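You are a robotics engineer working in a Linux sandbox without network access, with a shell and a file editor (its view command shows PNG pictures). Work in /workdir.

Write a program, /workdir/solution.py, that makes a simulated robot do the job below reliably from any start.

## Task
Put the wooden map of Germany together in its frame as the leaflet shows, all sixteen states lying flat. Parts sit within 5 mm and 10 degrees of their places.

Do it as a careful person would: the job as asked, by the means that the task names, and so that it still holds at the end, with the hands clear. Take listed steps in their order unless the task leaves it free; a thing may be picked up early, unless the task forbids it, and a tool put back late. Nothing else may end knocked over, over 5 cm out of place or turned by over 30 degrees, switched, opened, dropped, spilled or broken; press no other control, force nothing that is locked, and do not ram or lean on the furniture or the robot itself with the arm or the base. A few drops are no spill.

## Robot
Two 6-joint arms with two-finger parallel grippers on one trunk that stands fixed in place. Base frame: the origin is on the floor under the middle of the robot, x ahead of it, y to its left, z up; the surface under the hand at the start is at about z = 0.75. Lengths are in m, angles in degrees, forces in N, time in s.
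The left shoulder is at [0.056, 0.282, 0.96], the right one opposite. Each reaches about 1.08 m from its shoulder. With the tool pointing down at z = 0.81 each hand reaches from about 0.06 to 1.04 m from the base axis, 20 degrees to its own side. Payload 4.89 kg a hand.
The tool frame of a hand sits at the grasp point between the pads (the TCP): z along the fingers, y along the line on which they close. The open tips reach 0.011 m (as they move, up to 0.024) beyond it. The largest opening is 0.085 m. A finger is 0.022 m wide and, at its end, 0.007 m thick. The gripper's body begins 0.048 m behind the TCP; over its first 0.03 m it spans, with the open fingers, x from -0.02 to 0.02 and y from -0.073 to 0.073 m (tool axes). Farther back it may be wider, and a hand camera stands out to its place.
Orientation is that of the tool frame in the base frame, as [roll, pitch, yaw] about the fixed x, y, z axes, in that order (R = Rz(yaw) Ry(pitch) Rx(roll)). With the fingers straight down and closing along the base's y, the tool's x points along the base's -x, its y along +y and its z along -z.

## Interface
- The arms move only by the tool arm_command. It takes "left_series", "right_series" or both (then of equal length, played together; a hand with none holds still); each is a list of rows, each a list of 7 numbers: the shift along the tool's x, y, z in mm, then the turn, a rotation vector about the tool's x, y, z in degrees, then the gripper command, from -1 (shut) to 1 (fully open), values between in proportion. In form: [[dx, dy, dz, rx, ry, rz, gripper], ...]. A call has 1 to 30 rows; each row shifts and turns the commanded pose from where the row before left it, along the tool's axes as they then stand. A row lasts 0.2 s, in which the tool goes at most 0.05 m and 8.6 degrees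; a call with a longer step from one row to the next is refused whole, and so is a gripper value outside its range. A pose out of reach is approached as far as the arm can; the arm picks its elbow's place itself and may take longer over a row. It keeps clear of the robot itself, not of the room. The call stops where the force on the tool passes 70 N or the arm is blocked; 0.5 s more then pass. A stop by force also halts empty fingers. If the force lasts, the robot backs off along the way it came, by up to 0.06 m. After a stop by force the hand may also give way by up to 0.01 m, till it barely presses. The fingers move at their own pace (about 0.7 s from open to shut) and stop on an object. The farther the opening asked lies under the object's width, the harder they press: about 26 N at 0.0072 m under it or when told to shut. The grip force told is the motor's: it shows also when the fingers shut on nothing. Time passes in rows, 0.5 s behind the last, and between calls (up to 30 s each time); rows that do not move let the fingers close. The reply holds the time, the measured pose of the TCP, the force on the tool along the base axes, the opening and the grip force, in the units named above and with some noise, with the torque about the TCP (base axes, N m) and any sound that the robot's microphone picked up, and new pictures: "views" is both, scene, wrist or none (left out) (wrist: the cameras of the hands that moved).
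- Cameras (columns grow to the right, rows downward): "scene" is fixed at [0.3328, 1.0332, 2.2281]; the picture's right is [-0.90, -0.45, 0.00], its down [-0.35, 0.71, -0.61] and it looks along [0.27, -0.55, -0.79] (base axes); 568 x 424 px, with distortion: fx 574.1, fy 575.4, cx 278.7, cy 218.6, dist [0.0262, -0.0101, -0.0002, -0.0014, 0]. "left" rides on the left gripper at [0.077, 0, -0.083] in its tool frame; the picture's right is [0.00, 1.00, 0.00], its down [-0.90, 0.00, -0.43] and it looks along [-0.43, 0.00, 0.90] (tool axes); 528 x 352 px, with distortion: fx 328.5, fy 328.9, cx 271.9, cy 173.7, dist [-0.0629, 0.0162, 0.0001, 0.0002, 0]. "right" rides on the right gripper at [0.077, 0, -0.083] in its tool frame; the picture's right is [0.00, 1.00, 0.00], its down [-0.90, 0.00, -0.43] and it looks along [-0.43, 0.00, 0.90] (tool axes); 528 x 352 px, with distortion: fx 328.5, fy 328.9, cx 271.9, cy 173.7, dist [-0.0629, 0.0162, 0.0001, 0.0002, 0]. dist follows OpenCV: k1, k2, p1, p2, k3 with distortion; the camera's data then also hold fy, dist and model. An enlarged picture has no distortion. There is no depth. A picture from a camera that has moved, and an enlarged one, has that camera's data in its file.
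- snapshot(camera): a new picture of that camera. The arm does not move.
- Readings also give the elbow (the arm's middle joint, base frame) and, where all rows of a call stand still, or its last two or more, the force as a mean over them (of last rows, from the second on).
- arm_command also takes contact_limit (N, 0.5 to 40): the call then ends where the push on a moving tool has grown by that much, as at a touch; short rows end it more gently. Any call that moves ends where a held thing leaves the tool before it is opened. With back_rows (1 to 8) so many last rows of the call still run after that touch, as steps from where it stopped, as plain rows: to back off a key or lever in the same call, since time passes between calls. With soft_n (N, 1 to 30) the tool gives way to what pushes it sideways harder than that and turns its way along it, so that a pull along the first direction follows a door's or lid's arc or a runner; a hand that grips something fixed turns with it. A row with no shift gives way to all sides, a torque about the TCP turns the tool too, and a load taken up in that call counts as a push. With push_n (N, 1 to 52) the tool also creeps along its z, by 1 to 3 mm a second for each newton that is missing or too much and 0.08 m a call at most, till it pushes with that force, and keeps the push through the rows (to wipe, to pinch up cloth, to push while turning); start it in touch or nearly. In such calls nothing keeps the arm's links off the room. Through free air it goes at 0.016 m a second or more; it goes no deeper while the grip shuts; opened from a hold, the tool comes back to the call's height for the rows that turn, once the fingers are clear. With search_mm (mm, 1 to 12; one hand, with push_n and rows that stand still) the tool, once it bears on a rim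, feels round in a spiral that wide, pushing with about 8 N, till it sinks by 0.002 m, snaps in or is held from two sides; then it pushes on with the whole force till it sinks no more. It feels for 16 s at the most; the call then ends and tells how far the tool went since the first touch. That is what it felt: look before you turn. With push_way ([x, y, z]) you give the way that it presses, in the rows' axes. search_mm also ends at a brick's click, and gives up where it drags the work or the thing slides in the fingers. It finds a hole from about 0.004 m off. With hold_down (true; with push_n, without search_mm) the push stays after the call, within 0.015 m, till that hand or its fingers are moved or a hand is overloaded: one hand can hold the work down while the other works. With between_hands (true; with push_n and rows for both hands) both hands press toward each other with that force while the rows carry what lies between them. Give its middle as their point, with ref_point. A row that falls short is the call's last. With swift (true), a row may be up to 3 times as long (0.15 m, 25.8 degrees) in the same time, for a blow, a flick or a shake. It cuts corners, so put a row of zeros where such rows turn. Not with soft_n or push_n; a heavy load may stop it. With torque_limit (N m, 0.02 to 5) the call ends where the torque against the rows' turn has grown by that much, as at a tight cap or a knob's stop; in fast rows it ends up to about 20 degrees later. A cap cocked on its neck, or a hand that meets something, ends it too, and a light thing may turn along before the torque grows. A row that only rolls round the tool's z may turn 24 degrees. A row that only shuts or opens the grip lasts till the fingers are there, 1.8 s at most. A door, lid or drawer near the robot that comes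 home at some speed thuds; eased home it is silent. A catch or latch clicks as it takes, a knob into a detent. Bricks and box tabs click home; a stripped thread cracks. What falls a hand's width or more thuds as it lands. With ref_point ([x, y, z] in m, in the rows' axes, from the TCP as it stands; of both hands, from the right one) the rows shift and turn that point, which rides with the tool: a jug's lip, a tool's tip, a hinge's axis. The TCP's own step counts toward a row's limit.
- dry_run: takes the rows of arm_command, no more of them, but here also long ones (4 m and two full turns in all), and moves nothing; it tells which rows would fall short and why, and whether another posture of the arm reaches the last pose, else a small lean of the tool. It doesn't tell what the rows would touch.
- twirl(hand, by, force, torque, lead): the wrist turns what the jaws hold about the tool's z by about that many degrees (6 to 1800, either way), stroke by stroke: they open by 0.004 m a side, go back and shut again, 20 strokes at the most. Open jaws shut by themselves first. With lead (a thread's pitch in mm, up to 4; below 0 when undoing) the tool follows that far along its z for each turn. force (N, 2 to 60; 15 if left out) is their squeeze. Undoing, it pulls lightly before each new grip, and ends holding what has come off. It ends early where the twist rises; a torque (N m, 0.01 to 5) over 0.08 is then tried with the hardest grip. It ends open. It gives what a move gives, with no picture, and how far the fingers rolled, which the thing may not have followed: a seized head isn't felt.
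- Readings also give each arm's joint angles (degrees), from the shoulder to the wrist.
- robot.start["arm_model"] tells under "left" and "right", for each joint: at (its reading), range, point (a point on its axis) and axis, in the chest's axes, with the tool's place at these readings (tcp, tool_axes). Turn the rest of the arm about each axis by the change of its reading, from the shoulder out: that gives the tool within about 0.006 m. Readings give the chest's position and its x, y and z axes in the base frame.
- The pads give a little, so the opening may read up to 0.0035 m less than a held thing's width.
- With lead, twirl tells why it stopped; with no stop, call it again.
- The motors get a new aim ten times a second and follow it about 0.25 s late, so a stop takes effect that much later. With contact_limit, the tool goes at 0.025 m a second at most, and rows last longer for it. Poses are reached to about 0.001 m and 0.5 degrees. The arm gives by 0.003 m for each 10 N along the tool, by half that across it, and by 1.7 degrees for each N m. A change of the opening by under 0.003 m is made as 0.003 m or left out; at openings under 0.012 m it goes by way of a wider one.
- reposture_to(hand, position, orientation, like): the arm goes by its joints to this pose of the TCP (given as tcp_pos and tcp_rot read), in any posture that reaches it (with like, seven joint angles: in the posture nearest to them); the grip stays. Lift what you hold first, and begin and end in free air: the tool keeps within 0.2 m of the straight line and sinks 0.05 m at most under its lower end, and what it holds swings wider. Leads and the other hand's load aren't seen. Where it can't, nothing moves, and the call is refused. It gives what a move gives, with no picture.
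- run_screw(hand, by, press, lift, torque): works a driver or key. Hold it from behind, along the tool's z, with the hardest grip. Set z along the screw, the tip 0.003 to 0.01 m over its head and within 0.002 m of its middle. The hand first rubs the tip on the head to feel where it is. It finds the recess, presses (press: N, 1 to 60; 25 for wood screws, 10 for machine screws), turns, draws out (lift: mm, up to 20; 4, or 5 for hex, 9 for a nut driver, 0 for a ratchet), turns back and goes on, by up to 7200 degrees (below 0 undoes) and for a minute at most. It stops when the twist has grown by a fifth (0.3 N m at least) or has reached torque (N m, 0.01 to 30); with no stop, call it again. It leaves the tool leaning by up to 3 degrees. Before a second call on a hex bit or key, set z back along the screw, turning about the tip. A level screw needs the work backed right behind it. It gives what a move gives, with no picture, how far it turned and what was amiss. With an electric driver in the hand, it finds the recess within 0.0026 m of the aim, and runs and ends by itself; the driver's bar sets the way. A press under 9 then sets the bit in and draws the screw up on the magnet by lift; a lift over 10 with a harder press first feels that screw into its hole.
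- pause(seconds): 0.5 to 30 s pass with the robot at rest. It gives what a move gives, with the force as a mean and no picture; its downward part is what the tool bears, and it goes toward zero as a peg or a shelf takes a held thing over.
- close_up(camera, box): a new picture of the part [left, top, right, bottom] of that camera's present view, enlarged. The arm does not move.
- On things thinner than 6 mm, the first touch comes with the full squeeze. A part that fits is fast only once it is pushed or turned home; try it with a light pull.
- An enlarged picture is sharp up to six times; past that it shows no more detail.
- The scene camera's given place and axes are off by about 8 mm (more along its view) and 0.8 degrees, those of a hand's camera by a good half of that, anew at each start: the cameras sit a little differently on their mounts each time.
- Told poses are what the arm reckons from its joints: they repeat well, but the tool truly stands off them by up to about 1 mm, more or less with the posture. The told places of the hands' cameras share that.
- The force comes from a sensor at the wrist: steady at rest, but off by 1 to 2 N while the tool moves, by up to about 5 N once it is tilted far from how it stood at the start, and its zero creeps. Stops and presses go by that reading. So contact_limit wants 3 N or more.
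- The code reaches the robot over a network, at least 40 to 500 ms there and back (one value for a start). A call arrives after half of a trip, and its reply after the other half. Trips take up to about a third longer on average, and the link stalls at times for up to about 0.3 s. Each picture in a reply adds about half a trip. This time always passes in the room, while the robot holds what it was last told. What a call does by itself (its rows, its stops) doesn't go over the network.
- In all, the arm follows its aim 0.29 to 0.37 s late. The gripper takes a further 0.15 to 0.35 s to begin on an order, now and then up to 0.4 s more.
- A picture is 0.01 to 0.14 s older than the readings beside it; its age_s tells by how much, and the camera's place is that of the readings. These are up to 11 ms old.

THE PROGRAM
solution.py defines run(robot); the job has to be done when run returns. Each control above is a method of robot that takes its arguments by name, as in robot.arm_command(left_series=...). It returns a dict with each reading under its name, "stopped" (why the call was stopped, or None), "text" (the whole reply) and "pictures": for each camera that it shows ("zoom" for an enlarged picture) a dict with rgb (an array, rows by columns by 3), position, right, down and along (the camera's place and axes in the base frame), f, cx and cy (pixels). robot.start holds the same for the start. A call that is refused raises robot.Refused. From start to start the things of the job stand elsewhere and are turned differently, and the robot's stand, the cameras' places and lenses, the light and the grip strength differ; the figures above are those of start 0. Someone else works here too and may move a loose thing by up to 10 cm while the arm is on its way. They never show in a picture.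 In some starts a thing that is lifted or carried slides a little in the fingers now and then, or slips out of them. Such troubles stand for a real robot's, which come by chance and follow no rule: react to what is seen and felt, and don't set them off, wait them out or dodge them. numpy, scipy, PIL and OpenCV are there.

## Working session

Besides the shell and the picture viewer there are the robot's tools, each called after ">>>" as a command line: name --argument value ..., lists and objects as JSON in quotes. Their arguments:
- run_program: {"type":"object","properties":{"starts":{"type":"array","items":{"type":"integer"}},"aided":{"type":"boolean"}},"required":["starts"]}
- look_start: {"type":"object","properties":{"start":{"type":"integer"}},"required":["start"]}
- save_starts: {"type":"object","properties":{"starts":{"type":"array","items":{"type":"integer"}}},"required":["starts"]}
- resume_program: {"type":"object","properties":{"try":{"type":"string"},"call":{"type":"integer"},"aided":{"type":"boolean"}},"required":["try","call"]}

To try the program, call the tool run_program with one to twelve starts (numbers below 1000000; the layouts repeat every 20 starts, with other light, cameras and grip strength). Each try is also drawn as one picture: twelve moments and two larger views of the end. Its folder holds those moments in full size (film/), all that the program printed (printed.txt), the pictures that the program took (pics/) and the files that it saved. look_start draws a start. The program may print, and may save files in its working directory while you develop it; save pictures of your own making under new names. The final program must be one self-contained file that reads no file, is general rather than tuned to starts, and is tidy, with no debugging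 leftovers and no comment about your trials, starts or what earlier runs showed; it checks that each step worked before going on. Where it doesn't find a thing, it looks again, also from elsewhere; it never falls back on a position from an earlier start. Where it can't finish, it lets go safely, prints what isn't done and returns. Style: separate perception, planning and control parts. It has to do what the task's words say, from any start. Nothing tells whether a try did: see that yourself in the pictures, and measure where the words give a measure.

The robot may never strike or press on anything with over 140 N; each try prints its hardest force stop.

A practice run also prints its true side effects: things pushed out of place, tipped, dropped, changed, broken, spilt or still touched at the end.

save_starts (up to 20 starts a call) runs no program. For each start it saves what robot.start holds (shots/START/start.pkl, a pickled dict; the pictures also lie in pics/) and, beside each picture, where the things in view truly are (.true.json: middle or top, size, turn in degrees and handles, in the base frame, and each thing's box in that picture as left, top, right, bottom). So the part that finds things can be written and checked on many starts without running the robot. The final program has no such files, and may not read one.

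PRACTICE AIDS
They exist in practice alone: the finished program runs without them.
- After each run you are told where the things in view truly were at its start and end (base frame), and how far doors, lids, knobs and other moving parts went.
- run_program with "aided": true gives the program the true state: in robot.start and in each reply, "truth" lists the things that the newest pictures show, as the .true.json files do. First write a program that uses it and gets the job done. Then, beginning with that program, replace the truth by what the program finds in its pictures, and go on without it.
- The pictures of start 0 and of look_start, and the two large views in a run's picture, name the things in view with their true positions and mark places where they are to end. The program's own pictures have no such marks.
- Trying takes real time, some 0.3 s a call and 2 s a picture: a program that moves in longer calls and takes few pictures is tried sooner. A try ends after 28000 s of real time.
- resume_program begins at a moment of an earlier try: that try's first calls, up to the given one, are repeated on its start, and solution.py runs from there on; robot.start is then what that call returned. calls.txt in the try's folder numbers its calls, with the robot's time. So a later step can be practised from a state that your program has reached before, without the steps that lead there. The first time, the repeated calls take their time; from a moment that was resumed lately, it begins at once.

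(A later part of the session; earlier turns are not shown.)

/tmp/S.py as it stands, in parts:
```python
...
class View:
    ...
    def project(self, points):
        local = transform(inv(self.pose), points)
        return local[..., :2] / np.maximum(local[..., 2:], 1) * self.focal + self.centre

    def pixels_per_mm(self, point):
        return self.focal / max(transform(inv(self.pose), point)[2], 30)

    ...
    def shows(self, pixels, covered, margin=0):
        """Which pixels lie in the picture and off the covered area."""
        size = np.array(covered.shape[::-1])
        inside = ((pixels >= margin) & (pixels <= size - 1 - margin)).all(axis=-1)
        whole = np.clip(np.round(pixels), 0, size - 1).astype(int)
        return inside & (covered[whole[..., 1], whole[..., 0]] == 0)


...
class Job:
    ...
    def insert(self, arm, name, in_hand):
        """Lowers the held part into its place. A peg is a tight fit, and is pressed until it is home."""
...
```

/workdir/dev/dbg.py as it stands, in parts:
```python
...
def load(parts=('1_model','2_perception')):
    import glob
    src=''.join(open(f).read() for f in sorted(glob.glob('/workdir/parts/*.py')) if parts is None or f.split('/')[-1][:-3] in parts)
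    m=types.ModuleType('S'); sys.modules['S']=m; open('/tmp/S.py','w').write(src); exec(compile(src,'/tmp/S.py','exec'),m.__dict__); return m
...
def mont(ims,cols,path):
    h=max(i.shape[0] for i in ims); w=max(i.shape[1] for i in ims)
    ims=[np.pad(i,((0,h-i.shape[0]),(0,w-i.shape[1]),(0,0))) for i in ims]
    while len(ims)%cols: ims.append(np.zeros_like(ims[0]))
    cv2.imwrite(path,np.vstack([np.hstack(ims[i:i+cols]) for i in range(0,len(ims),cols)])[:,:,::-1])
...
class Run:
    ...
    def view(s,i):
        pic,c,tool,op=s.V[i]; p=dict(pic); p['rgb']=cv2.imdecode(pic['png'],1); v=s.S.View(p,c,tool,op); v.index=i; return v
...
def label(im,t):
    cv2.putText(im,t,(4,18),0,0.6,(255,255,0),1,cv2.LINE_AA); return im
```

```bash
cd /workdir && sed -n 215,315p parts/2_perception.py; cat mkdrop.sh build.sh; cat dev/hook.py | head -150; ls runs | tail -30
```

```text
        return shifts[score.argmax()]

    def misses(self):
        """How far, in pixels, each edge in the picture lies outside its dot."""
        pixels = self.view.project(transform(self.body.pose, self.points))
        return ((self.targets - pixels) * self.across).sum(axis=1) - self.body.swell * (self.kind != LINE)

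    def slopes(self, pose):
        """How far each dot moves across its edge per step along and about the axes of a pose."""
        points = transform(self.body.pose, self.points)
        x, y, z = transform(inv(self.view.pose), points).T
        du, dv = self.across.T
        in_camera = np.c_[du, dv, -(du * x + dv * y) / z] * (self.view.focal / z)[:, None]
        pull = in_camera @ self.view.pose[:3, :3].T @ pose[:3, :3]
        return np.c_[pull, np.radians(np.cross(transform(inv(pose), points), pull))]

    def on_edge(self):
        return (self.weights > 0.03) & (np.abs(self.misses()) < max(0.8, 0.25 * self.scale))


def adjust(bodies, matches):
    """One robust Gauss-Newton step for the poses of all bodies."""
    swell_slack = 0.2
    first = {id(body): 7 * index for index, body in enumerate(bodies)}
    normal, pull = np.zeros((7 * len(bodies),) * 2), np.zeros(7 * len(bodies))
    for body in bodies:
        own = first[id(body)] + np.arange(7)
        off = np.r_[step_of(inv(body.supposed @ body.pivot) @ body.local @ body.pivot), body.swell]
        stiffness = 1 / np.r_[body.slack, swell_slack] ** 2
        normal[own, own] += stiffness
        pull[own] -= stiffness * off
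    for match in matches:
        body, misses = match.body, match.misses()
        columns = list(first[id(body)] + np.arange(7))
        slopes = np.c_[match.slopes(body.pose @ body.pivot), match.kind != LINE]
        if body.parent:
            columns += list(first[id(body.parent)] + np.arange(6))
            slopes = np.c_[slopes, match.slopes(body.parent.pose)]
        edge_noise = np.hypot(0.5, 0.2 * match.scale)
        weights = match.weights / (1 + (misses / (match.reach / 3)) ** 2) ** 2 / edge_noise ** 2
        normal[np.ix_(columns, columns)] += slopes.T @ (slopes * weights[:, None])
        pull[columns] += slopes.T @ (weights * misses)
    steps = np.linalg.solve(normal, pull).reshape(-1, 7)
    for body, step in zip(bodies, steps):
        body.local = stepped(body.local @ body.pivot, step[:6]) @ inv(body.pivot)
        body.swell += step[6]


def snap(view, body, span, others=()):
    """Shifts a body to where it best meets the edges, as the start for a fit."""
    match = EdgeMatch(view, body, Cover(view, [body, *others]), 0)
    if len(match.points) > 10:
        body.local = shifted(body.local, match.best_shift(span))


def fit(views, bodies, reaches=(2.5, 1.5, 0.8, 0.4), others=()):
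    """Moves the bodies onto the edges in the views, looking less far (mm) for edges in each round."""
    for reach in reaches:
        covers = [Cover(view, [*bodies, *others]) for view in views]
        matches = [EdgeMatch(cover.view, body, cover, reach) for cover in covers for body in bodies]
        for _ in range(4):
            adjust(bodies, matches)
    for body in bodies:
        own = [match for match in matches if match.body is body]
        on_edge = np.concatenate([match.on_edge() for match in own])
        of_knob = on_edge[np.concatenate([match.kind == KNOB for match in own])]
        body.seen, body.support = len(on_edge), on_edge.sum() / max(len(on_edge), 1)
        if len(of_knob) > 8:
            body.support = min(body.support, of_knob.mean() + 0.2)


def fit_part(views, body, span=0.0, others=()):
    """Fits one part that may be off by up to span (mm) from where it is supposed to be."""
    if span:
        snap(views[-1], body, span, others)
    fit(views, [body], (0.9, 0.6, 0.4) if body.shape.is_small else (1.5 + span / 2, 1.5, 0.8, 0.4), others)
    return body


def locate_placed(views, shape, place, others):
    """A part that should lie at a place in the frame, among other bodies."""
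    slack = (1.5, 1.5, 1.5, 1.5, 1.5, 3) if shape.is_small else (2, 2, 2, 3, 3, 2)
    return fit_part(views, Body(shape, place, slack, sunk=True), span=3, others=others)


def pinch_of(in_hand):
    """Where the pads hold a knob, in the part's coordinates: z along the knob, y the way they close."""
    return flat_pose(z=PINCH_HEIGHT, yaw=np.degrees(np.arctan2(-in_hand[1, 0], in_hand[1, 1])))


def squared(in_hand):
    """A part's pose in the tool frame, with the knob flat between the pads."""
    pinch = pinch_of(in_hand)
    return in_hand @ pinch @ pose_of(turn=(np.degrees(np.arcsin(in_hand[1, 2])), 0, 0)) @ inv(pinch)


def locate_held(views, name, tool, in_hand):
    """The part in the fingers: where it is supposed to be, or else where it has slid and swung to."""
    def settled(body):
        body.shape = shape
        if not shape.is_small:
#!/bin/bash
cd /workdir; ./build.sh dev; sed "s/__WHICH__/$1/" dev/drop.py >> solution.py
#!/bin/bash
cd /workdir; cat parts/*.py > solution.py
if [ "$1" = dev ]; then cat dev/hook.py >> solution.py; fi
python3 -c "import ast;ast.parse(open('/workdir/solution.py').read())"; wc -l solution.py


# ---- development logging ----
import pickle as _pk, time as _tm
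_LOG = []
_OUT = open("dev.txt", "w")
def _p(*a):
    print(*a, file=_OUT, flush=True)
def _r(x, n=2):
    return np.round(x, n).tolist()
_T = [0.0, ""]
_read = Arm.read
def _read2(self, reply):
    _read(self, reply); _T[0] = reply["time"]; _T[1] = reply["text"] if "text" in reply else ""
Arm.read = _read2
_vinit = View.__init__
_VIEWS = []
_look = Arm.look
def _look2(self, point=None, radius=0.0):
    box = {}
    def init(v, picture, correction, tool, opening):
        _vinit(v, picture, correction, tool, opening)
        v.index = len(_VIEWS)
        pic = {k: x for k, x in picture.items() if k != "rgb"}
        pic["png"] = cv2.imencode(".png", picture["rgb"])[1]
        _VIEWS.append((pic, correction, tool, opening))
    View.__init__ = init
    try:
        return _look(self, point, radius)
    finally:
        View.__init__ = _vinit
Arm.look = _look2
_JOB = [None]
def _note(ctx, views, bodies, extra=None):
    job = _JOB[0]
    _LOG.append(dict(ctx=ctx, t=_T[0], views=[v.index for v in views], extra=extra, frame=job.frame, seated=dict(job.seated), loose=dict(job.loose),
                     bodies=[dict(name=b.shape.name, supposed=b.supposed, before=b.supposed, local=b.local, pose=b.pose, slack=b.slack, child=b.parent is not None,
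                                  held=b.on_top, sunk=b.sunk, seen=b.seen, support=b.support, swell=b.swell) for b in bodies]))
    return f"  [{len(_LOG)-1}] {ctx} v{views[0].index}"
def _wrapf(name, show):
    inner = globals()[name]
    def outer(*a, **k):
        r = inner(*a, **k); _p(show(a, k, r)); return r
    globals()[name] = outer
def _b(b):
    return f" {b.shape.name[:10]} sup {b.support:.2f}/{b.seen}"
def _off(b):
    return f" off {_r(step_of(inv(_JOB[0].frame @ b.shape.home) @ b.pose), 1)}"
_wrapf("locate_lying", lambda a, k, b: _note("lying", [a[0]], [b], a[2]) + _b(b) + f" cred {credibility(a[0], b):.2f} at {_r(b.pose[:3, 3], 1)} {yaw_of(b.pose):.1f} lean {lean_of(b.pose):.1f} moved {_r((b.pose - a[2])[:3, 3], 1)}")
_wrapf("locate_tilted", lambda a, k, b: _note("tilted", [a[0]], [b], a[2]) + _b(b) + f" cred {credibility(a[0], b):.2f} at {_r(b.pose[:3, 3], 1)} {yaw_of(b.pose):.1f} lean {lean_of(b.pose):.1f}")
_lt = locate_toppled
def locate_toppled(view, name, pose):
    p, c = _lt(view, name, pose)
    if c > 0.5: _p(f"  toppled v{view.index} {name} cred {c:.2f} at {_r(p[:3, 3], 1)} az {np.degrees(np.arctan2(p[1, 2], p[0, 2])):.0f} lean {lean_of(p):.0f}")
    return p, c
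def _held(a, k, b):
    new = inv(a[2]) @ b.pose
    return _note("held", a[0], [b], (a[2], a[3])) + _b(b) + f" slid {_r((new - a[3])[:3, 3])} {_r(step_of(new @ inv(a[3]))[3:], 1)}" + _off(b)
_wrapf("locate_held", _held)
_fit_part = fit_part
def fit_part(views, body, span=0.0, others=()):
    r = _fit_part(views, body, span, others)
    if body.sunk:
        _p(_note("check", views, [*others, body]) + _b(body) + _off(body))
    return r
def _wrap(cls, name, show=None):
    if not hasattr(cls, name): return
    inner = getattr(cls, name)
    def outer(self, *a, **k):
        if cls is Job: _JOB[0] = self
        before = self.frame if cls is Job else self.pose
        try:
            result = inner(self, *a, **k)
        except Interrupted as e:
            "changed by as much" in str(e) or _p(f"  !! {name}: {str(e)[:150]} t={_T[0]}" + (f" at {_r(self.pose[:3, 3], 0)} op {self.opening:.1f}" if cls is Arm else "")); raise
        if show: _p(show(self, a, result, before))
        return result
    setattr(cls, name, outer)
_wrap(Job, "register", lambda s, a, r, b: "   " + _note("register", a[0], r) + f" frame {r[0].support:.2f}/{r[0].seen} {_r(step_of(inv(b) @ s.frame), 1)} nb " + " ".join(f"{o.support:.1f}" for o in r[1:] if o.seen > 25))
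_wrap(Job, "calibrate_camera", lambda s, a, r, b: f"calib {a[0].side} {_r(step_of(a[0].correction))} frame {_r(step_of(s.frame))}")
_wrap(Job, "recognise", lambda s, a, r, b: f"recognise {a[0].side} v{a[1].index} missing {[n[:8] for n in PARTS if n not in s.loose]} t={_T[0]}")
_wrap(Job, "spot", lambda s, a, r, b: f"spot {a[0]} at {_r(a[1], 0)} -> {r} last v{len(_VIEWS) - 1} t={_T[0]} cpu={_tm.process_time():.0f}")
_wrap(Job, "recheck", lambda s, a, r, b: f"recheck {a[0]} -> {r} loose {a[0] in s.loose} t={_T[0]}")
_wrap(Job, "set_down", lambda s, a, r, b: f"  set down, hand at {_r(a[0].pose[:3, 3], 0)} v{len(_VIEWS)} t={_T[0]}")
_wrap(Job, "choose", lambda s, a, r, b: f"== {a[0]} {r[0].side} cost {r[1].cost:.1f} tilt {np.degrees(np.arcsin(r[1].grasp[2, 0])):.0f} heading {heading_of(s.loose[a[0]] @ r[1].grasp):.0f}->{heading_of(r[1].place @ r[1].grasp):.0f} direct {r[2]} t={_T[0]} cpu={_tm.process_time():.0f}")
for _n in ("take", "carry", "sight", "insert", "check", "seek_frame"): _wrap(Job, _n)
_wrap(Arm, "follow"); _wrap(Arm, "move")
_wrap(Job, "inspect", lambda s, a, r, b: f"inspected t={_T[0]}")
_wrap(Arm, "align", lambda s, a, r, b: f"      align miss {_r(transform(s.pose, a[1]) - transform(a[0], a[1]))} rot {_r(step_of(s.pose @ inv(a[0]))[3:], 1)} aim {_r((s.aim - s.pose)[:3, 3], 1)}")
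_wrap(Arm, "sink", lambda s, a, r, b: f"      sink {a[0]:.1f} went {_r((s.pose - b)[:3, 3])} left {a[0] + (s.pose - b)[2, 3]:.1f} F {_r(s.force, 1)} op {s.opening:.1f}")
_run = run
def run(robot):
    began = _tm.time()
    try:
        _run(robot)
    finally:
        _pk.dump((_VIEWS, _LOG), open("log.pkl", "wb"))
        print(f"robot time {_T[0]:.0f}, real {_tm.time() - began:.0f}, cpu {_tm.process_time():.0f}, pictures {len(_VIEWS)}")
009_start109
009_start110
009_start112
009_start116
010_start110
011_start110
012_start201
012_start204
012_start205
012_start207
012_start208
012_start209
012_start211
012_start212
013_start201
013_start204
013_start207
013_start208
013_start209
013_start212
014_start201
014_start207
014_start209
014_start212
015_start200
015_start203
015_start206
015_start210
015_start213
015_start215
```

```bash
cd /workdir && cat dev/drop.py; cat ins.py; cat mv.py; cat sh.py; cat t30.py; cat dev/dbg.py
```

```text
# ---- development: practise the recovery by opening the jaws in mid carry ----
_DROPPED = []
_TRUTH = {}
_carry = Job.carry
_WHICH = __WHICH__
def _carry2(self, arm, shape, in_hand, place):
    if lean_of(arm.pose @ in_hand) > 60:
        _DROPPED.extend([shape.name] * 9)
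    if _DROPPED.count(shape.name) >= _WHICH.count(shape.name):
        return _carry(self, arm, shape, in_hand, place)
    _DROPPED.append(shape.name)
    self.tries[shape.name] -= 1
    rng = np.random.default_rng(int(abs(self.frame[0, 3]) * 1000) + len(_DROPPED))
    height = TABLE_HEIGHT + CARRY_HEIGHT
    arm.rise(height - lowest_of(shape, arm.pose @ in_hand))
    poses = route(arm.reach, arm.aim, raised(place, height - lowest_of(shape, place)) @ inv(in_hand), self.frame)
    steps = [step_of(inv(a) @ b) for a, b in zip([arm.aim, *poses], poses)][:28]
    k = int(rng.integers(0, len(steps)))
    steps = (steps + [np.zeros(6)] * 2)[:k + 3]
    rows = [[*map(float, s), -1.0 if i < k else -0.4] for i, s in enumerate(steps)]
    arm.read(arm.robot.arm_command(**{f"{arm.side}_series": rows}))
    arm.aim = arm.pose; arm.jaws = 25; arm.set_jaws(0)
    _p(f"  DROP {shape.name} row {k}/{len(poses)} hand {_r(arm.pose[:3, 3], 0)} view {len(_VIEWS)}")
    t = arm.robot.snapshot(camera="scene").get("truth") or []
    for x in (t["things"] if isinstance(t, dict) else t):
        if x["name"].split()[0] == shape.name.lower().split()[0] and x["name"].split()[0] + " " + x["name"].split()[1] != "x":
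            _p("   TRUTH", x["name"], x["centre"], "yaw", x["yaw"], "tilt", x["tilt"], x["foot_top_z"])
    raise Interrupted("d")
Job.carry = _carry2
import sys,re,glob
for f in sorted(glob.glob(f'runs/{sys.argv[1]}*/dev.txt')):
    print(f); name=''; al=None
    L=open(f).read().split('\n'); out=[]
    for l in L:
        if l.startswith('=='): name=l[3:11]; tilt=re.search(r'tilt (-?\d+)',l).group(1); out.append(f"\n {name:8} t{tilt:>2}"); al=None; ck=0
        if 'align miss' in l:
            al=1; rot=eval(re.search(r'rot (\[.*?\])',l).group(1)); m=eval(re.search(r'miss (\[.*?\])',l).group(1)); out.append(f" | m{(m[0]**2+m[1]**2)**.5:.1f} r{(rot[0]**2+rot[1]**2)**.5:.1f}")
        elif 'sink' in l and al==1:
            al=2; left=float(re.search(r'left (-?[\d.]+)',l).group(1))-3; out.append(f" LEFT {left:.1f}")
        elif 'sink' in l and al==2:
            left+=eval(re.search(r'went (\[.*?\])',l).group(1))[2]; out.append(f" > {left:.1f}")
        elif '] check' in l:
            ck+=1; out.append((' => ' if ck==1 else '\n   recheck '+l.split()[3])+l.split('sup')[1].replace(', ',','))
        elif '!!' in l: out.append(' !!'+l.strip()[2:50])
    t=''.join(out)
    if len(sys.argv)>2: t='\n'.join(x for x in t.split('\n') if re.search(sys.argv[2],x))
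    print(t)
import sys; sys.path.insert(0,'dev')
from dbg import *
# mv.py cols run:view ...
S=load(None); Rs={}; ims=[]
for a in sys.argv[2:]:
    run,v=a.split(':')
    if run not in Rs: Rs[run]=Run(S,run)
    ims.append(label(Rs[run].view(int(v)).rgb.astype('u1').copy(),a))
mont(ims,int(sys.argv[1]),'v/a.png')
import sys; sys.path.insert(0,'dev')
from dbg import *
# sh.py run cols up entries...   (vN = raw view)
S=load(None); R=Run(S,sys.argv[1]); ims=[]; up=int(sys.argv[3])
for a in sys.argv[4:]:
    if a[0]=='v': ims.append(label(cv2.resize(R.view(int(a[1:])).rgb.astype('u1'),None,fx=up,fy=up,interpolation=cv2.INTER_CUBIC),a)); continue
    vs,bs,e=R.entry(int(a),'local')
    for v in vs: ims.append(label(overlay(S,v,bs,up),f"[{a}] {e['ctx']} v{v.index} {bs[-1].shape.name}"))
mont(ims,int(sys.argv[2]),'v/a.png')
import sys,time,glob,re; sys.path.insert(0,'dev')
from dbg import *
S=load(None); r=lambda x,n=1: np.round(x,n).tolist()
print([r(S.lean_of(p)) for p in S.toppled_poses(S.PARTS['Saarland'])],[r(S.lean_of(p)) for p in S.toppled_poses(S.PARTS['Berlin'])])
ims=[]
def show(v,n,p):
    sh,l=S.silhouette(S.PARTS[n],p,v.pose[:3,3]); return overlay(S,v,[S.Body(sh,l,np.ones(6))],1)
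for run,n,vs in (('014_start201','Hamburg',[135,139,143,146]),('013_start212','Berlin',[108,109,171])):
    R=Run(S,run)
    for vi in vs:
        v=R.view(vi); t=time.time(); f=S.find_toppled(S.Search(v,760),S.PARTS[n],S.anywhere)
        print(run,vi,[(r(p[:3,3]),r(np.degrees(np.arctan2(p[1,2],p[0,2]))),r(c,2)) for p,c in f],r(time.time()-t))
        if vi in(135,171):
            v2=R.view(vi+1); p,c=S.locate_toppled(v2,n,f[0][0]); print('   zoom',r(p[:3,3]),r(np.degrees(np.arctan2(p[1,2],p[0,2]))),c); ims.append(show(v2,n,p))
mont(ims,2,'v/a.png')
import numpy as np,cv2,pickle,json,types,sys
def load(parts=('1_model','2_perception')):
    import glob
    src=''.join(open(f).read() for f in sorted(glob.glob('/workdir/parts/*.py')) if parts is None or f.split('/')[-1][:-3] in parts)
    m=types.ModuleType('S'); sys.modules['S']=m; open('/tmp/S.py','w').write(src); exec(compile(src,'/tmp/S.py','exec'),m.__dict__); return m
def overlay(S,view,bodies,up=2,others=()):
    o=cv2.resize(view.rgb.clip(0,255).astype('u1'),None,fx=up,fy=up,interpolation=cv2.INTER_CUBIC)
    cs,_=cv2.findContours(view.fingers,cv2.RETR_LIST,cv2.CHAIN_APPROX_SIMPLE); cv2.drawContours(o,[c*up for c in cs],-1,(255,0,255),1)
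    cover=S.Cover(view,[*bodies,*others])
    for b in bodies:
        m=S.EdgeMatch(view,b,cover,0.4); px=view.project(S.transform(b.pose,m.points)); ok=m.on_edge()
        for p,k in zip(px,ok):
            x,y=np.round((p+0.5)*up-0.5).astype(int); o[y:y+1+(not k),x:x+1+(not k)]=(0,255,0) if k else (255,0,0)
    return o
def mont(ims,cols,path):
    h=max(i.shape[0] for i in ims); w=max(i.shape[1] for i in ims)
    ims=[np.pad(i,((0,h-i.shape[0]),(0,w-i.shape[1]),(0,0))) for i in ims]
    while len(ims)%cols: ims.append(np.zeros_like(ims[0]))
    cv2.imwrite(path,np.vstack([np.hstack(ims[i:i+cols]) for i in range(0,len(ims),cols)])[:,:,::-1])
TN={'Bavaria':'bavaria piece','Lower Saxony':'lower saxony piece','North Rhine-Westphalia':'north rhine-westphalia piece','Baden-Wuerttemberg':'baden-wuerttemberg piece','Brandenburg':'brandenburg piece','Mecklenburg':'mecklenburg piece','Saxony-Anhalt':'saxony-anhalt piece','Hesse':'hesse piece','Rhineland-Palatinate':'rhineland-palatinate piece','Saxony':'saxony piece','Thuringia':'thuringia piece','Schleswig-Holstein':'schleswig-holstein piece','Saarland':'saarland piece','Hamburg':'hamburg peg','Bremen':'bremen peg'}
def true_pose(S,name,t):
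    sh=S.PARTS[name]; c=(sh.outline.max(0)+sh.outline.min(0))/2
    return S.flat_pose(t['centre'][0]*1000,t['centre'][1]*1000,t['foot_top_z'][0]*1000,t['yaw'])@S.flat_pose(-c[0],-c[1])
def start_view(S,s,side):
    d=pickle.load(open(f'/workdir/shots/{s}/start.pkl','rb')); p=dict(d['pictures'][side])
    K=np.array([[p['f'],0,p['cx']],[0,p['fy'],p['cy']],[0,0,1]]); K2=K.copy(); K2[1,1]=p['f']
    p['rgb']=cv2.undistort(p['rgb'],K,np.array(p['dist']),None,K2)
    tool=S.pose_of(np.array(d[side+'_tcp_pos'])*1000); tool[:3,:3]=S.Rotation.from_euler('xyz',d[side+'_tcp_rot'],degrees=True).as_matrix()
    v=S.View(p,np.eye(4),tool,85); v.fingers|=S.widened((p['rgb'].max(2)<30).astype('u1')*(np.arange(352)[:,None]>215).astype('u1'),1)*0
    T={}
    for c in('scene','left','right'):
        for t in json.load(open(f'/workdir/shots/{s}/pics/000_{c}.true.json'))['things']: T[t['name']]=t
    return v,T
class Run:
    def __init__(s,S,path):
        import glob
        path=sorted(glob.glob(f'/workdir/runs/{path}*'))[0]
        s.S=S; s.V,s.L=pickle.load(open(path+'/log.pkl','rb'))
    def view(s,i):
        pic,c,tool,op=s.V[i]; p=dict(pic); p['rgb']=cv2.imdecode(pic['png'],1); v=s.S.View(p,c,tool,op); v.index=i; return v
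    def entry(s,k,key='before'):
        S=s.S; e=s.L[k]; bodies=[]
        for b in e['bodies']:
            x=S.Body(S.FRAME if b['name']=='frame' else S.PARTS[b['name']],b['supposed'],b['slack'],parent=bodies[0] if b['child'] else None,on_top=b['held'],sunk=b['sunk'])
            x.local=b[key]
            if key=='local': x.swell=b['swell']
            bodies.append(x)
        return [s.view(i) for i in e['views']],bodies,e
def label(im,t):
    cv2.putText(im,t,(4,18),0,0.6,(255,255,0),1,cv2.LINE_AA); return im
```

```bash
cd /workdir && grep -n "missed the knob" -B14 -A3 runs/015_start203/dev.txt | cut -c1-190 | head -90
```

```text
532-   TRUTH bremen peg [0.757, -0.054, 0.771] yaw 46.0 tilt 101 [0.758, 0.784]
533-  set down, hand at [741.0, 59.0, 878.0] v222 t=1432.6
534-  [325] lying v223 Bremen sup 0.67/117 cred 0.67 at [757.4, -54.4, 754.0] -0.0 lean 0.0 moved [2.3, -2.1, 0.6]
535-  [326] tilted v223 Bremen sup 0.78/120 cred 0.78 at [753.3, -50.7, 761.6] -2.5 lean 12.0
536-  [327] lying v224 Bremen sup 0.58/118 cred 0.58 at [751.4, -48.1, 763.0] -0.0 lean 0.0 moved [-1.0, 1.0, 2.3]
537-  [328] tilted v224 Bremen sup 0.74/119 cred 0.74 at [754.5, -51.0, 759.1] 2.3 lean 14.7
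538-  [329] tilted v222 Bremen sup 0.76/94 cred 0.76 at [755.9, -53.3, 755.0] 2.2 lean 13.4
539-  [330] lying v225 Bremen sup 0.75/119 cred 0.75 at [754.4, -51.2, 759.0] 2.2 lean 14.1 moved [-1.6, 2.1, 4.1]
540-  [331] tilted v225 Bremen sup 0.76/119 cred 0.76 at [753.3, -50.6, 761.7] -0.6 lean 11.7
541-  [332] tilted v222 Bremen sup 0.48/75 cred 0.31 at [624.0, 201.7, 757.5] 0.0 lean 37.2
542-spot Bremen at [741.0, 59.0, 750.0] -> True last v225 t=1444.2 cpu=312
543-== Bremen right cost 2.7 tilt -0 heading -49->40 direct True t=1444.2 cpu=312
544-  [333] lying v226 Bremen sup 0.71/117 cred 0.71 at [757.0, -53.8, 756.1] 2.3 lean 14.3 moved [2.7, -2.6, -2.9]
545-      sink 20.0 went [-0.5, -0.2, -20.7] left -0.7 F [0.4, -0.6, -0.9] op 25.8
546:  !! take: the fingers missed the knob t=1469.5
547-  set down, hand at [763.0, -61.0, 838.0] v227 t=1473.8
548-  [334] lying v228 Bremen sup 0.47/115 cred 0.44 at [754.8, -46.2, 750.0] 0.0 lean 0.0 moved [0.7, 0.9, -2.8]
549-  [335] tilted v228 Bremen sup 0.73/117 cred 0.73 at [754.9, -53.5, 757.2] 1.6 lean 20.9
550-  toppled v227 Bremen cred 0.88 at [750.9, -45.1, 768.8] az -46 lean 100
551-  toppled v229 Bremen cred 0.94 at [750.8, -45.0, 769.1] az -47 lean 100
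552-spot Bremen at [760.0, -56.0, 750.0] -> True last v229 t=1479.4 cpu=313
553-== Bremen right cost 0.6 tilt 90 heading 133->102 direct False t=1479.4 cpu=313
554-  toppled v230 Bremen cred 0.93 at [747.7, -44.2, 770.0] az -47 lean 100
555-      sink 30.0 went [-0.3, 0.9, -17.6] left 12.4 F [0.4, -1.2, -0.8] op 25.8
556:  !! take: the fingers missed the knob t=1497.5
557-  set down, hand at [763.0, -60.0, 838.0] v231 t=1501.6
558-  toppled v231 Bremen cred 0.52 at [752.6, -44.0, 768.2] az -49 lean 100
559-  [336] tilted v231 Bremen sup 0.71/89 cred 0.71 at [761.6, 72.3, 761.0] -2.5 lean 27.1
```

```bash
cd /workdir && ls runs/015_start203 | head; grep -n "" runs/015_start203/calls.txt | awk '$0 ~ /149[0-9]\./ || $0 ~ /148[5-9]\./' | cut -c1-260; python3 mv.py 3 015_start203:229 015_start203:230 015_start203:231
```

```text
calls.txt
dev.txt
film
film.png
log.pkl
pics
printed.txt
solution.py
611:611 1488.3 s arm_command
612:612 1488.7 s close_up
613:613 1490.5 s arm_command
614:614 1493.9 s arm_command
615:615 1495.5 s arm_command
616:616 1497.5 s arm_command
617:617 1499.3 s arm_command
```

View /workdir/v/a.png

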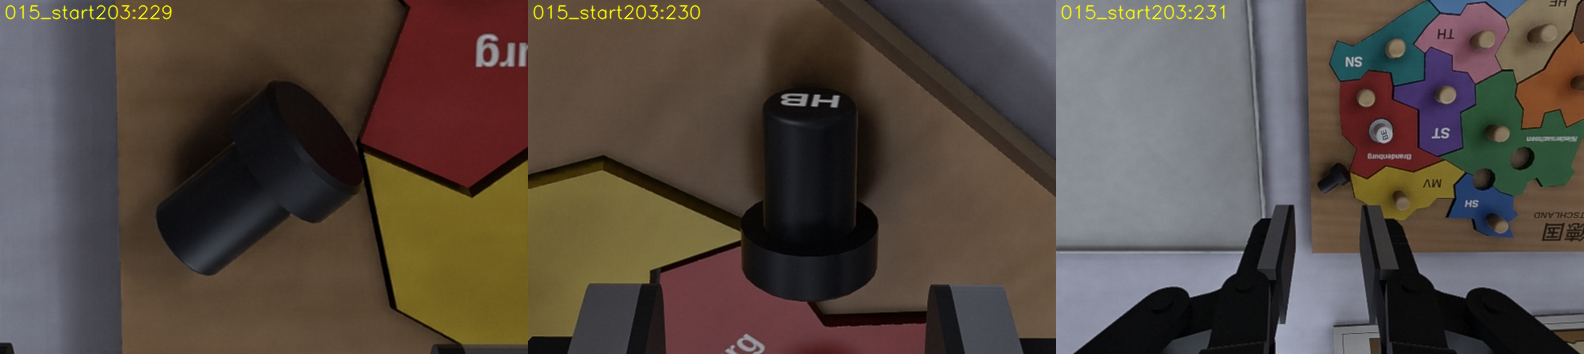

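```bash
cd /workdir && grep -n "missed the knob" -B4 runs/015_start2*/dev.txt | grep -v tilted | cut -c14-190 | head -60; echo; grep -n "DROP Bremen" -A30 runs/015_start210/dev.txt | cut -c1-170 | tail -45
```

```text
t203/dev.txt-542-spot Bremen at [741.0, 59.0, 750.0] -> True last v225 t=1444.2 cpu=312
t203/dev.txt-543-== Bremen right cost 2.7 tilt -0 heading -49->40 direct True t=1444.2 cpu=312
t203/dev.txt-544-  [333] lying v226 Bremen sup 0.71/117 cred 0.71 at [757.0, -53.8, 756.1] 2.3 lean 14.3 moved [2.7, -2.6, -2.9]
t203/dev.txt-545-      sink 20.0 went [-0.5, -0.2, -20.7] left -0.7 F [0.4, -0.6, -0.9] op 25.8
t203/dev.txt:546:  !! take: the fingers missed the knob t=1469.5

t203/dev.txt-552-spot Bremen at [760.0, -56.0, 750.0] -> True last v229 t=1479.4 cpu=313
t203/dev.txt-553-== Bremen right cost 0.6 tilt 90 heading 133->102 direct False t=1479.4 cpu=313
t203/dev.txt-554-  toppled v230 Bremen cred 0.93 at [747.7, -44.2, 770.0] az -47 lean 100
t203/dev.txt-555-      sink 30.0 went [-0.3, 0.9, -17.6] left 12.4 F [0.4, -1.2, -0.8] op 25.8
t203/dev.txt:556:  !! take: the fingers missed the knob t=1497.5

t206/dev.txt-461-spot Bremen at [717.0, -168.0, 750.0] -> True last v187 t=1051.0 cpu=206
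t206/dev.txt-462-== Bremen right cost -0.2 tilt 90 heading 90->91 direct False t=1051.0 cpu=206
t206/dev.txt-463-  toppled v188 Bremen cred 0.84 at [699.9, -236.3, 760.8] az -90 lean 100
t206/dev.txt-464-      sink 30.0 went [0.8, 0.2, -17.6] left 12.4 F [-1.1, 1.1, 1.8] op 25.9
t206/dev.txt:465:  !! take: the fingers missed the knob t=1063.8

t206/dev.txt-477-spot Bremen at [700.0, -254.0, 750.0] -> True last v193 t=1073.9 cpu=210
t206/dev.txt-478-== Bremen right cost -0.2 tilt 90 heading 90->91 direct False t=1073.9 cpu=210
t206/dev.txt-479-  toppled v194 Bremen cred 0.94 at [700.0, -236.4, 760.8] az -91 lean 100
t206/dev.txt-480-      sink 30.0 went [0.2, -0.1, -17.1] left 12.9 F [-1.1, 1.2, 1.1] op 25.9
t206/dev.txt:481:  !! take: the fingers missed the knob t=1089.7

t206/dev.txt-518-spot Hamburg at [757.0, -157.0, 750.0] -> True last v210 t=1130.4 cpu=221
t206/dev.txt-519-== Hamburg right cost -0.4 tilt 90 heading -55->91 direct False t=1130.4 cpu=221
t206/dev.txt-520-  toppled v211 Hamburg cred 0.85 at [749.4, -281.4, 760.6] az 125 lean 100
t206/dev.txt-521-      sink 30.0 went [0.0, 0.3, -17.5] left 12.5 F [-0.3, 0.8, 1.4] op 25.9
t206/dev.txt:522:  !! take: the fingers missed the knob t=1147.3

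t206/dev.txt-535-spot Hamburg at [739.0, -266.0, 750.0] -> True last v216 t=1156.7 cpu=226
t206/dev.txt-536-== Hamburg right cost -0.4 tilt 90 heading -56->91 direct False t=1156.7 cpu=227
t206/dev.txt-537-  toppled v217 Hamburg cred 0.75 at [748.5, -282.0, 760.8] az 124 lean 100
t206/dev.txt-538-      sink 30.0 went [0.2, 0.5, -17.1] left 12.9 F [-0.3, 0.4, 1.6] op 25.9
t206/dev.txt:539:  !! take: the fingers missed the knob t=1173.5

t206/dev.txt-547-spot Hamburg at [739.0, -266.0, 750.0] -> True last v221 t=1182.7 cpu=229
t206/dev.txt-548-== Bremen right cost -0.2 tilt nan heading 89->91 direct False t=1182.7 cpu=229
t206/dev.txt-549-  toppled v222 Bremen cred 0.84 at [699.0, -236.1, 760.6] az -90 lean 100
t206/dev.txt-550-      sink 30.0 went [0.2, -0.1, -16.5] left 13.5 F [-0.9, 0.7, 1.4] op 25.5
t206/dev.txt:551:  !! take: the fingers missed the knob t=1197.8

t206/dev.txt-562-spot Bremen at [699.0, -254.0, 750.0] -> True last v226 t=1207.8 cpu=233
t206/dev.txt-563-== Bremen right cost -0.2 tilt 90 heading 90->91 direct False t=1207.8 cpu=233
t206/dev.txt-564-  toppled v227 Bremen cred 0.93 at [699.3, -236.4, 760.5] az -90 lean 100
t206/dev.txt-565-      sink 30.0 went [0.1, -0.1, -17.2] left 12.8 F [-0.4, 0.7, 1.0] op 25.9
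t206/dev.txt:566:  !! take: the fingers missed the knob t=1224.1

439:  DROP Bremen row 9/10 hand [836.0, -5.0, 833.0] view 180
440-   TRUTH bremen peg [0.837, -0.004, 0.775] yaw -80.0 tilt 11 [0.761, 0.788]
441-  set down, hand at [836.0, -5.0, 881.0] v180 t=1209.4
442-  [261] lying v181 Bremen sup 0.77/116 cred 0.77 at [838.6, -4.6, 754.0] -0.1 lean 0.0 moved [-0.2, -1.2, 1.2]
443-  [262] tilted v181 Bremen sup 0.86/114 cred 0.86 at [839.6, -3.6, 755.5] -0.2 lean 5.4
444-  [263] lying v182 Bremen sup 0.78/115 cred 0.78 at [838.6, -4.6, 754.0] -0.2 lean 0.0 moved [4.7, -3.6, 1.1]
445-  [264] tilted v182 Bremen sup 0.88/114 cred 0.88 at [839.7, -3.6, 755.2] 0.1 lean 5.0
446-  [265] tilted v180 Bremen sup 0.47/100 cred 0.33 at [863.0, 106.5, 758.0] 5.6 lean 35.6
447-  [266] tilted v180 Bremen sup 0.42/92 cred 0.28 at [877.2, 112.2, 756.7] -0.0 lean 8.6
448-spot Bremen at [838.0, -4.0, 750.0] -> True last v182 t=1213.6 cpu=264
449-     [267] register v183 frame 1.00/88 [0.2, 0.2, -0.1, 0.0, 0.1, 0.0] nb 1.0 1.0 0.9 0.9 1.0 0.9 1.0 1.0 1.0 0.6
450-  [268] check v183 Bremen sup 0.87/167 off [-0.1, -1.3, 1.0, -0.7, -0.2, -0.0]
451-recheck Bremen -> True loose False t=1219.8
452-== Hamburg right cost 2.7 tilt -6 heading 0->32 direct True t=1219.8 cpu=265
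453-  [269] lying v185 Hamburg sup 1.00/117 cred 1.00 at [902.1, -353.9, 753.9] 2.0 lean 0.0 moved [-0.2, -0.2, -0.2]
454-      sink 20.0 went [0.1, 0.1, -19.1] left 0.9 F [-0.3, 0.2, 0.4] op 26.0
455-  DROP Hamburg row 4/10 hand [865.0, -104.0, 832.0] view 186
456-   TRUTH hamburg peg [0.877, -0.195, 0.762] yaw -144.0 tilt 0 [0.75, 0.774]
457-  set down, hand at [865.0, -105.0, 880.0] v186 t=1239.2
458-  [270] lying v187 Hamburg sup 1.00/117 cred 1.00 at [877.0, -194.8, 750.0] 4.0 lean 0.0 moved [0.7, -0.7, -1.8]
459-spot Hamburg at [868.0, -103.0, 750.0] -> True last v187 t=1243.2 cpu=265
460-== Hamburg right cost 2.8 tilt -6 heading 74->42 direct True t=1243.2 cpu=265
461-  [271] lying v188 Hamburg sup 1.00/117 cred 1.00 at [877.0, -195.0, 750.0] 3.3 lean 0.0 moved [-0.0, -0.1, -0.0]
462-      sink 20.0 went [-0.3, -0.5, -20.1] left -0.1 F [-0.3, 0.1, 0.3] op 26.0
463-  DROP Hamburg row 2/6 hand [855.0, -34.0, 833.0] view 189
464-   TRUTH hamburg peg [0.831, -0.076, 0.777] yaw -86.0 tilt 180 [0.765, 0.789]
465-  set down, hand at [855.0, -34.0, 880.0] v189 t=1262.5
466-  [272] lying v190 Hamburg sup 0.56/114 cred 0.56 at [838.1, -81.1, 754.0] -0.0 lean 0.0 moved [-0.1, -1.5, 1.1]
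467-  [273] tilted v190 Hamburg sup 0.74/112 cred 0.74 at [837.1, -81.1, 765.7] -3.4 lean 21.4
468-  [274] lying v191 Hamburg sup 0.55/114 cred 0.55 at [835.9, -79.0, 763.0] 0.0 lean 0.0 moved [0.5, -0.7, 2.2]
469-  [275] tilted v191 Hamburg sup 0.77/115 cred 0.77 at [836.9, -80.9, 766.4] -1.8 lean 21.4
```

```bash
cd /workdir && for f in runs/015_start2*/dev.txt; do echo $f; grep -A1 "DROP" $f | grep -v "^--" | paste - - | awk '{ if ($0 !~ /tilt [0-9] /) print }' | sed 's/  */ /g' | cut -c1-170; done; ls shots | head -30; python3 - <<'E'
import json
t=json.load(open('/workdir/shots/0/pics/000_scene.true.json'))
print([x for x in t['things'] if 'peg' in x['name'] or 'saar' in x['name']])
E
```

```text
runs/015_start200/dev.txt
 DROP Saarland row 2/6 hand [702.0, 139.0, 830.0] view 61	 TRUTH saarland piece [0.763, 0.212, 0.766] yaw -158.0 tilt 93 [0.748, 0.784]
 DROP Berlin row 5/9 hand [824.0, -21.0, 833.0] view 153	 set down, hand at [825.0, -21.0, 881.0] v153 t=897.7
 DROP Bremen row 2/5 hand [848.0, 92.0, 831.0] view 204	 TRUTH bremen peg [0.84, 0.045, 0.773] yaw -176.0 tilt 101 [0.758, 0.788]
 DROP Hamburg row 3/9 hand [872.0, -18.0, 832.0] view 222	 TRUTH hamburg peg [0.931, -0.096, 0.758] yaw -160.0 tilt 101 [0.744, 0.772]
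runs/015_start203/dev.txt
 DROP Saarland row 4/7 hand [596.0, 144.0, 829.0] view 56	 TRUTH saarland piece [0.619, 0.204, 0.766] yaw -6.0 tilt 37 [0.747, 0.785]
 DROP Saarland row 7/16 hand [603.0, 169.0, 831.0] view 144	 TRUTH saarland piece [0.597, 0.147, 0.775] yaw -138.0 tilt 23 [0.757, 0.793]
 DROP Saarland row 9/11 hand [595.0, 144.0, 830.0] view 148	 TRUTH saarland piece [0.601, 0.202, 0.759] yaw -96.0 tilt 110 [0.74, 0.777]
 DROP Berlin row 0/9 hand [702.0, 177.0, 830.0] view 201	 set down, hand at [701.0, 177.0, 878.0] v201 t=1306.6
 DROP Bremen row 8/13 hand [741.0, 59.0, 829.0] view 222	 TRUTH bremen peg [0.757, -0.054, 0.771] yaw 46.0 tilt 101 [0.758, 0.784]
 DROP Hamburg row 11/12 hand [758.0, 70.0, 830.0] view 242	 TRUTH hamburg peg [0.767, 0.066, 0.77] yaw 64.0 tilt 69 [0.755, 0.786]
runs/015_start206/dev.txt
 DROP Saarland row 1/7 hand [638.0, 102.0, 830.0] view 51	 TRUTH saarland piece [0.68, 0.136, 0.764] yaw 175.0 tilt 105 [0.749, 0.779]
 DROP Berlin row 1/10 hand [711.0, 49.0, 830.0] view 167	 set down, hand at [711.0, 50.0, 879.0] v167 t=895.8
 DROP Berlin row 2/9 hand [724.0, -32.0, 830.0] view 170	 set down, hand at [724.0, -32.0, 878.0] v170 t=919.1
 DROP Berlin row 2/12 hand [724.0, -37.0, 830.0] view 173	 set down, hand at [724.0, -37.0, 878.0] v173 t=947.5
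 DROP Berlin row 0/16 hand [725.0, -26.0, 830.0] view 176	 set down, hand at [724.0, -26.0, 878.0] v176 t=973.8
 DROP Bremen row 1/9 hand [717.0, -168.0, 830.0] view 186	 TRUTH bremen peg [0.7, -0.25, 0.762] yaw 38.0 tilt 101 [0.749, 0.775]
 DROP Hamburg row 4/11 hand [757.0, -157.0, 830.0] view 205	 TRUTH hamburg peg [0.741, -0.27, 0.762] yaw -169.0 tilt 101 [0.748, 0.776]
runs/015_start210/dev.txt
 DROP Saarland row 0/2 hand [690.0, 37.0, 829.0] view 61	 TRUTH saarland piece [0.693, 0.038, 0.772] yaw -77.0 tilt 13 [0.758, 0.787]
 DROP Saarland row 3/4 hand [690.0, 38.0, 830.0] view 71	 TRUTH saarland piece [0.688, 0.051, 0.767] yaw -151.0 tilt 86 [0.75, 0.784]
 DROP Berlin row 2/9 hand [803.0, -3.0, 833.0] view 172	 set down, hand at [804.0, -3.0, 882.0] v172 t=1150.9
 DROP Berlin row 7/9 hand [816.0, -119.0, 832.0] view 175	 set down, hand at [816.0, -120.0, 879.0] v175 t=1181.8
 DROP Bremen row 9/10 hand [836.0, -5.0, 833.0] view 180	 TRUTH bremen peg [0.837, -0.004, 0.775] yaw -80.0 tilt 11 [0.761, 0.788]
 DROP Hamburg row 2/6 hand [855.0, -34.0, 833.0] view 189	 TRUTH hamburg peg [0.831, -0.076, 0.777] yaw -86.0 tilt 180 [0.765, 0.789]
runs/015_start213/dev.txt
 DROP Saarland row 1/6 hand [544.0, 172.0, 830.0] view 64	 TRUTH saarland piece [0.587, 0.196, 0.759] yaw 88.0 tilt 112 [0.741, 0.777]
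 DROP Berlin row 8/9 hand [647.0, -21.0, 829.0] view 210	 set down, hand at [647.0, -20.0, 877.0] v210 t=1031.5
 DROP Hamburg row 7/10 hand [688.0, 63.0, 829.0] view 247	 TRUTH hamburg peg [0.669, 0.051, 0.773] yaw -165.0 tilt 101 [0.759, 0.787]
runs/015_start215/dev.txt
 DROP Saarland row 0/4 hand [612.0, 42.0, 830.0] view 63	 TRUTH saarland piece [0.629, 0.019, 0.766] yaw -33.0 tilt 109 [0.748, 0.785]
 DROP Berlin row 7/10 hand [728.0, -124.0, 832.0] view 99	 set down, hand at [728.0, -124.0, 880.0] v99 t=697.7
 DROP Bremen row 9/12 hand [755.0, -11.0, 830.0] view 117	 TRUTH bremen peg [0.765, -0.043, 0.769] yaw -38.0 tilt 126 [0.752, 0.787]
 DROP Hamburg row 1/8 hand [672.0, -310.0, 831.0] view 239	 TRUTH hamburg peg [0.772, -0.294, 0.762] yaw 130.0 tilt 101 [0.747, 0.776]
0
1
10
11
12
13
14
15
16
17
18
19
2
3
4
5
6
7
8
9
[{'name': 'saarland piece', 'centre': [0.788, 0.338, 0.766], 'size': [0.024, 0.025, 0.024], 'yaw': -70.0, 'tilt': 0, 'foot_top_z': [0.754, 0.778], 'box': [242, 295, 250, 304]}, {'name': 'hamburg peg', 'centre': [0.903, -0.254, 0.766], 'size': [0.018, 0.018, 0.024], 'yaw': -149.0, 'tilt': 0, 'foot_top_z': [0.754, 0.778], 'box': [294, 150, 299, 158]}, {'name': 'bremen peg', 'centre': [0.784, -0.308, 0.766], 'size': [0.018, 0.018, 0.024], 'yaw': 88.0, 'tilt': 0, 'foot_top_z': [0.754, 0.778], 'box': [331, 151, 336, 158]}]
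```

```bash
cd /workdir && cat > t31.py <<'E'
import sys; sys.path.insert(0,'dev')
from dbg import *
S=load(None)
CASES=[('015_start200','Saarland',(763,212,766),93,61),('015_start203','Saarland',(619,204,766),37,56),('015_start203','Saarland',(601,202,759),110,148),
('015_start206','Saarland',(680,136,764),105,51),('015_start210','Saarland',(688,51,767),86,71),('015_start213','Saarland',(587,196,759),112,64),('015_start215','Saarland',(629,19,766),109,63),
('015_start200','Bremen',(840,45,773),101,204),('015_start200','Hamburg',(931,-96,758),101,222),('015_start203','Bremen',(757,-54,771),101,222),('015_start203','Hamburg',(767,66,770),69,242),
('015_start206','Bremen',(700,-250,762),101,186),('015_start206','Hamburg',(741,-270,762),101,205),('015_start210','Hamburg',(831,-76,777),180,189),('015_start213','Hamburg',(669,51,773),101,247),
('015_start215','Bremen',(765,-43,769),126,117),('015_start215','Hamburg',(772,-294,762),101,239)]
Rs={}
def views(run,c,v0,n=22):
    R=Rs.setdefault(run,None) or Run(S,run); Rs[run]=R
    out=[]
    for i in range(v0,min(v0+n,len(R.V))):
        v=R.view(i); px=v.project(np.array([c],float))
        if v.shows(px,v.fingers,margin=15)[0]: out.append((v,px[0]))
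    return out
if __name__=='__main__':
    ims=[]
    for run,name,c,tilt,v0 in CASES[:7]:
        vs=views(run,c,v0)
        print(run,tilt,[(v.index,round(v.pixels_per_mm(c),1)) for v,_ in vs])
        wide=[x for x in vs if x[0].focal<400][:2]; zoom=[x for x in vs if x[0].focal>=400][:2]
        row=[]
        for v,px in wide+zoom:
            s=v.pixels_per_mm(c); k=6.5/s
            M=np.array([[k,0,130-k*px[0]],[0,k,130-k*px[1]]])
            row.append(label(cv2.warpAffine(v.rgb.clip(0,255).astype('u1'),M,(260,260),flags=cv2.INTER_CUBIC),f"{run[-3:]} {tilt} v{v.index}"))
        ims+=row+[np.zeros((260,260,3),'u1')]*(4-len(row))
    mont(ims,8,'v/a.png')
E
python3 t31.py
```

```text
015_start200 93 [(61, np.float64(1.1)), (62, np.float64(5.8)), (63, np.float64(1.2)), (64, np.float64(5.9)), (65, np.float64(5.9)), (66, np.float64(6.0)), (67, np.float64(5.7)), (68, np.float64(1.2)), (69, np.float64(5.7)), (70, np.float64(1.3)), (75, np.float64(2.1)), (77, np.float64(1.1)), (78, np.float64(1.3)), (79, np.float64(5.5)), (80, np.float64(1.2)), (81, np.float64(5.7)), (82, np.float64(5.4))]
015_start203 37 [(56, np.float64(1.2)), (57, np.float64(5.9)), (58, np.float64(5.7)), (59, np.float64(5.8)), (60, np.float64(5.8)), (61, np.float64(5.7)), (62, np.float64(5.8)), (63, np.float64(1.3)), (64, np.float64(6.0)), (65, np.float64(5.9)), (66, np.float64(6.0)), (67, np.float64(5.8)), (68, np.float64(1.2)), (69, np.float64(5.7)), (70, np.float64(5.5)), (71, np.float64(5.6)), (72, np.float64(5.6)), (73, np.float64(1.4)), (74, np.float64(5.7)), (75, np.float64(5.6))]
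015_start203 110 [(148, np.float64(1.2)), (149, np.float64(6.0)), (150, np.float64(5.8)), (151, np.float64(5.8)), (152, np.float64(5.6)), (153, np.float64(1.3)), (154, np.float64(6.0)), (155, np.float64(5.7)), (156, np.float64(1.2)), (157, np.float64(5.5)), (158, np.float64(5.6)), (159, np.float64(1.4)), (160, np.float64(5.7)), (161, np.float64(5.4)), (162, np.float64(5.4)), (163, np.float64(5.4)), (167, np.float64(1.7)), (169, np.float64(2.0))]
015_start206 105 [(53, np.float64(1.3)), (54, np.float64(6.0)), (55, np.float64(5.8)), (56, np.float64(5.8)), (57, np.float64(5.9)), (58, np.float64(5.9)), (59, np.float64(1.2)), (60, np.float64(5.6)), (61, np.float64(5.7)), (62, np.float64(5.5)), (63, np.float64(5.6)), (64, np.float64(6.2)), (65, np.float64(1.2)), (66, np.float64(6.0)), (67, np.float64(6.0)), (68, np.float64(5.6)), (69, np.float64(1.4)), (70, np.float64(6.0)), (71, np.float64(6.1)), (72, np.float64(5.9))]
015_start210 86 [(71, np.float64(1.2)), (72, np.float64(1.4)), (74, np.float64(1.2)), (77, np.float64(1.4)), (83, np.float64(1.8)), (84, np.float64(5.6)), (85, np.float64(1.9)), (86, np.float64(5.8)), (87, np.float64(1.2)), (88, np.float64(5.9)), (92, np.float64(1.2))]
015_start213 112 [(64, np.float64(1.1)), (65, np.float64(5.7)), (66, np.float64(5.7)), (67, np.float64(1.2)), (68, np.float64(5.6)), (69, np.float64(5.6)), (70, np.float64(5.6)), (71, np.float64(5.7)), (72, np.float64(1.1)), (73, np.float64(5.6)), (74, np.float64(5.4)), (75, np.float64(5.4)), (76, np.float64(5.5)), (78, np.float64(1.3)), (79, np.float64(5.8)), (80, np.float64(5.6)), (81, np.float64(5.6)), (82, np.float64(5.3))]
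015_start215 109 [(64, np.float64(1.3)), (65, np.float64(5.9)), (66, np.float64(5.7)), (68, np.float64(1.3)), (69, np.float64(6.0)), (70, np.float64(5.9)), (71, np.float64(5.8)), (72, np.float64(5.9)), (76, np.float64(1.8)), (77, np.float64(4.2)), (80, np.float64(1.7)), (81, np.float64(5.4)), (83, np.float64(1.9)), (84, np.float64(2.2))]
```

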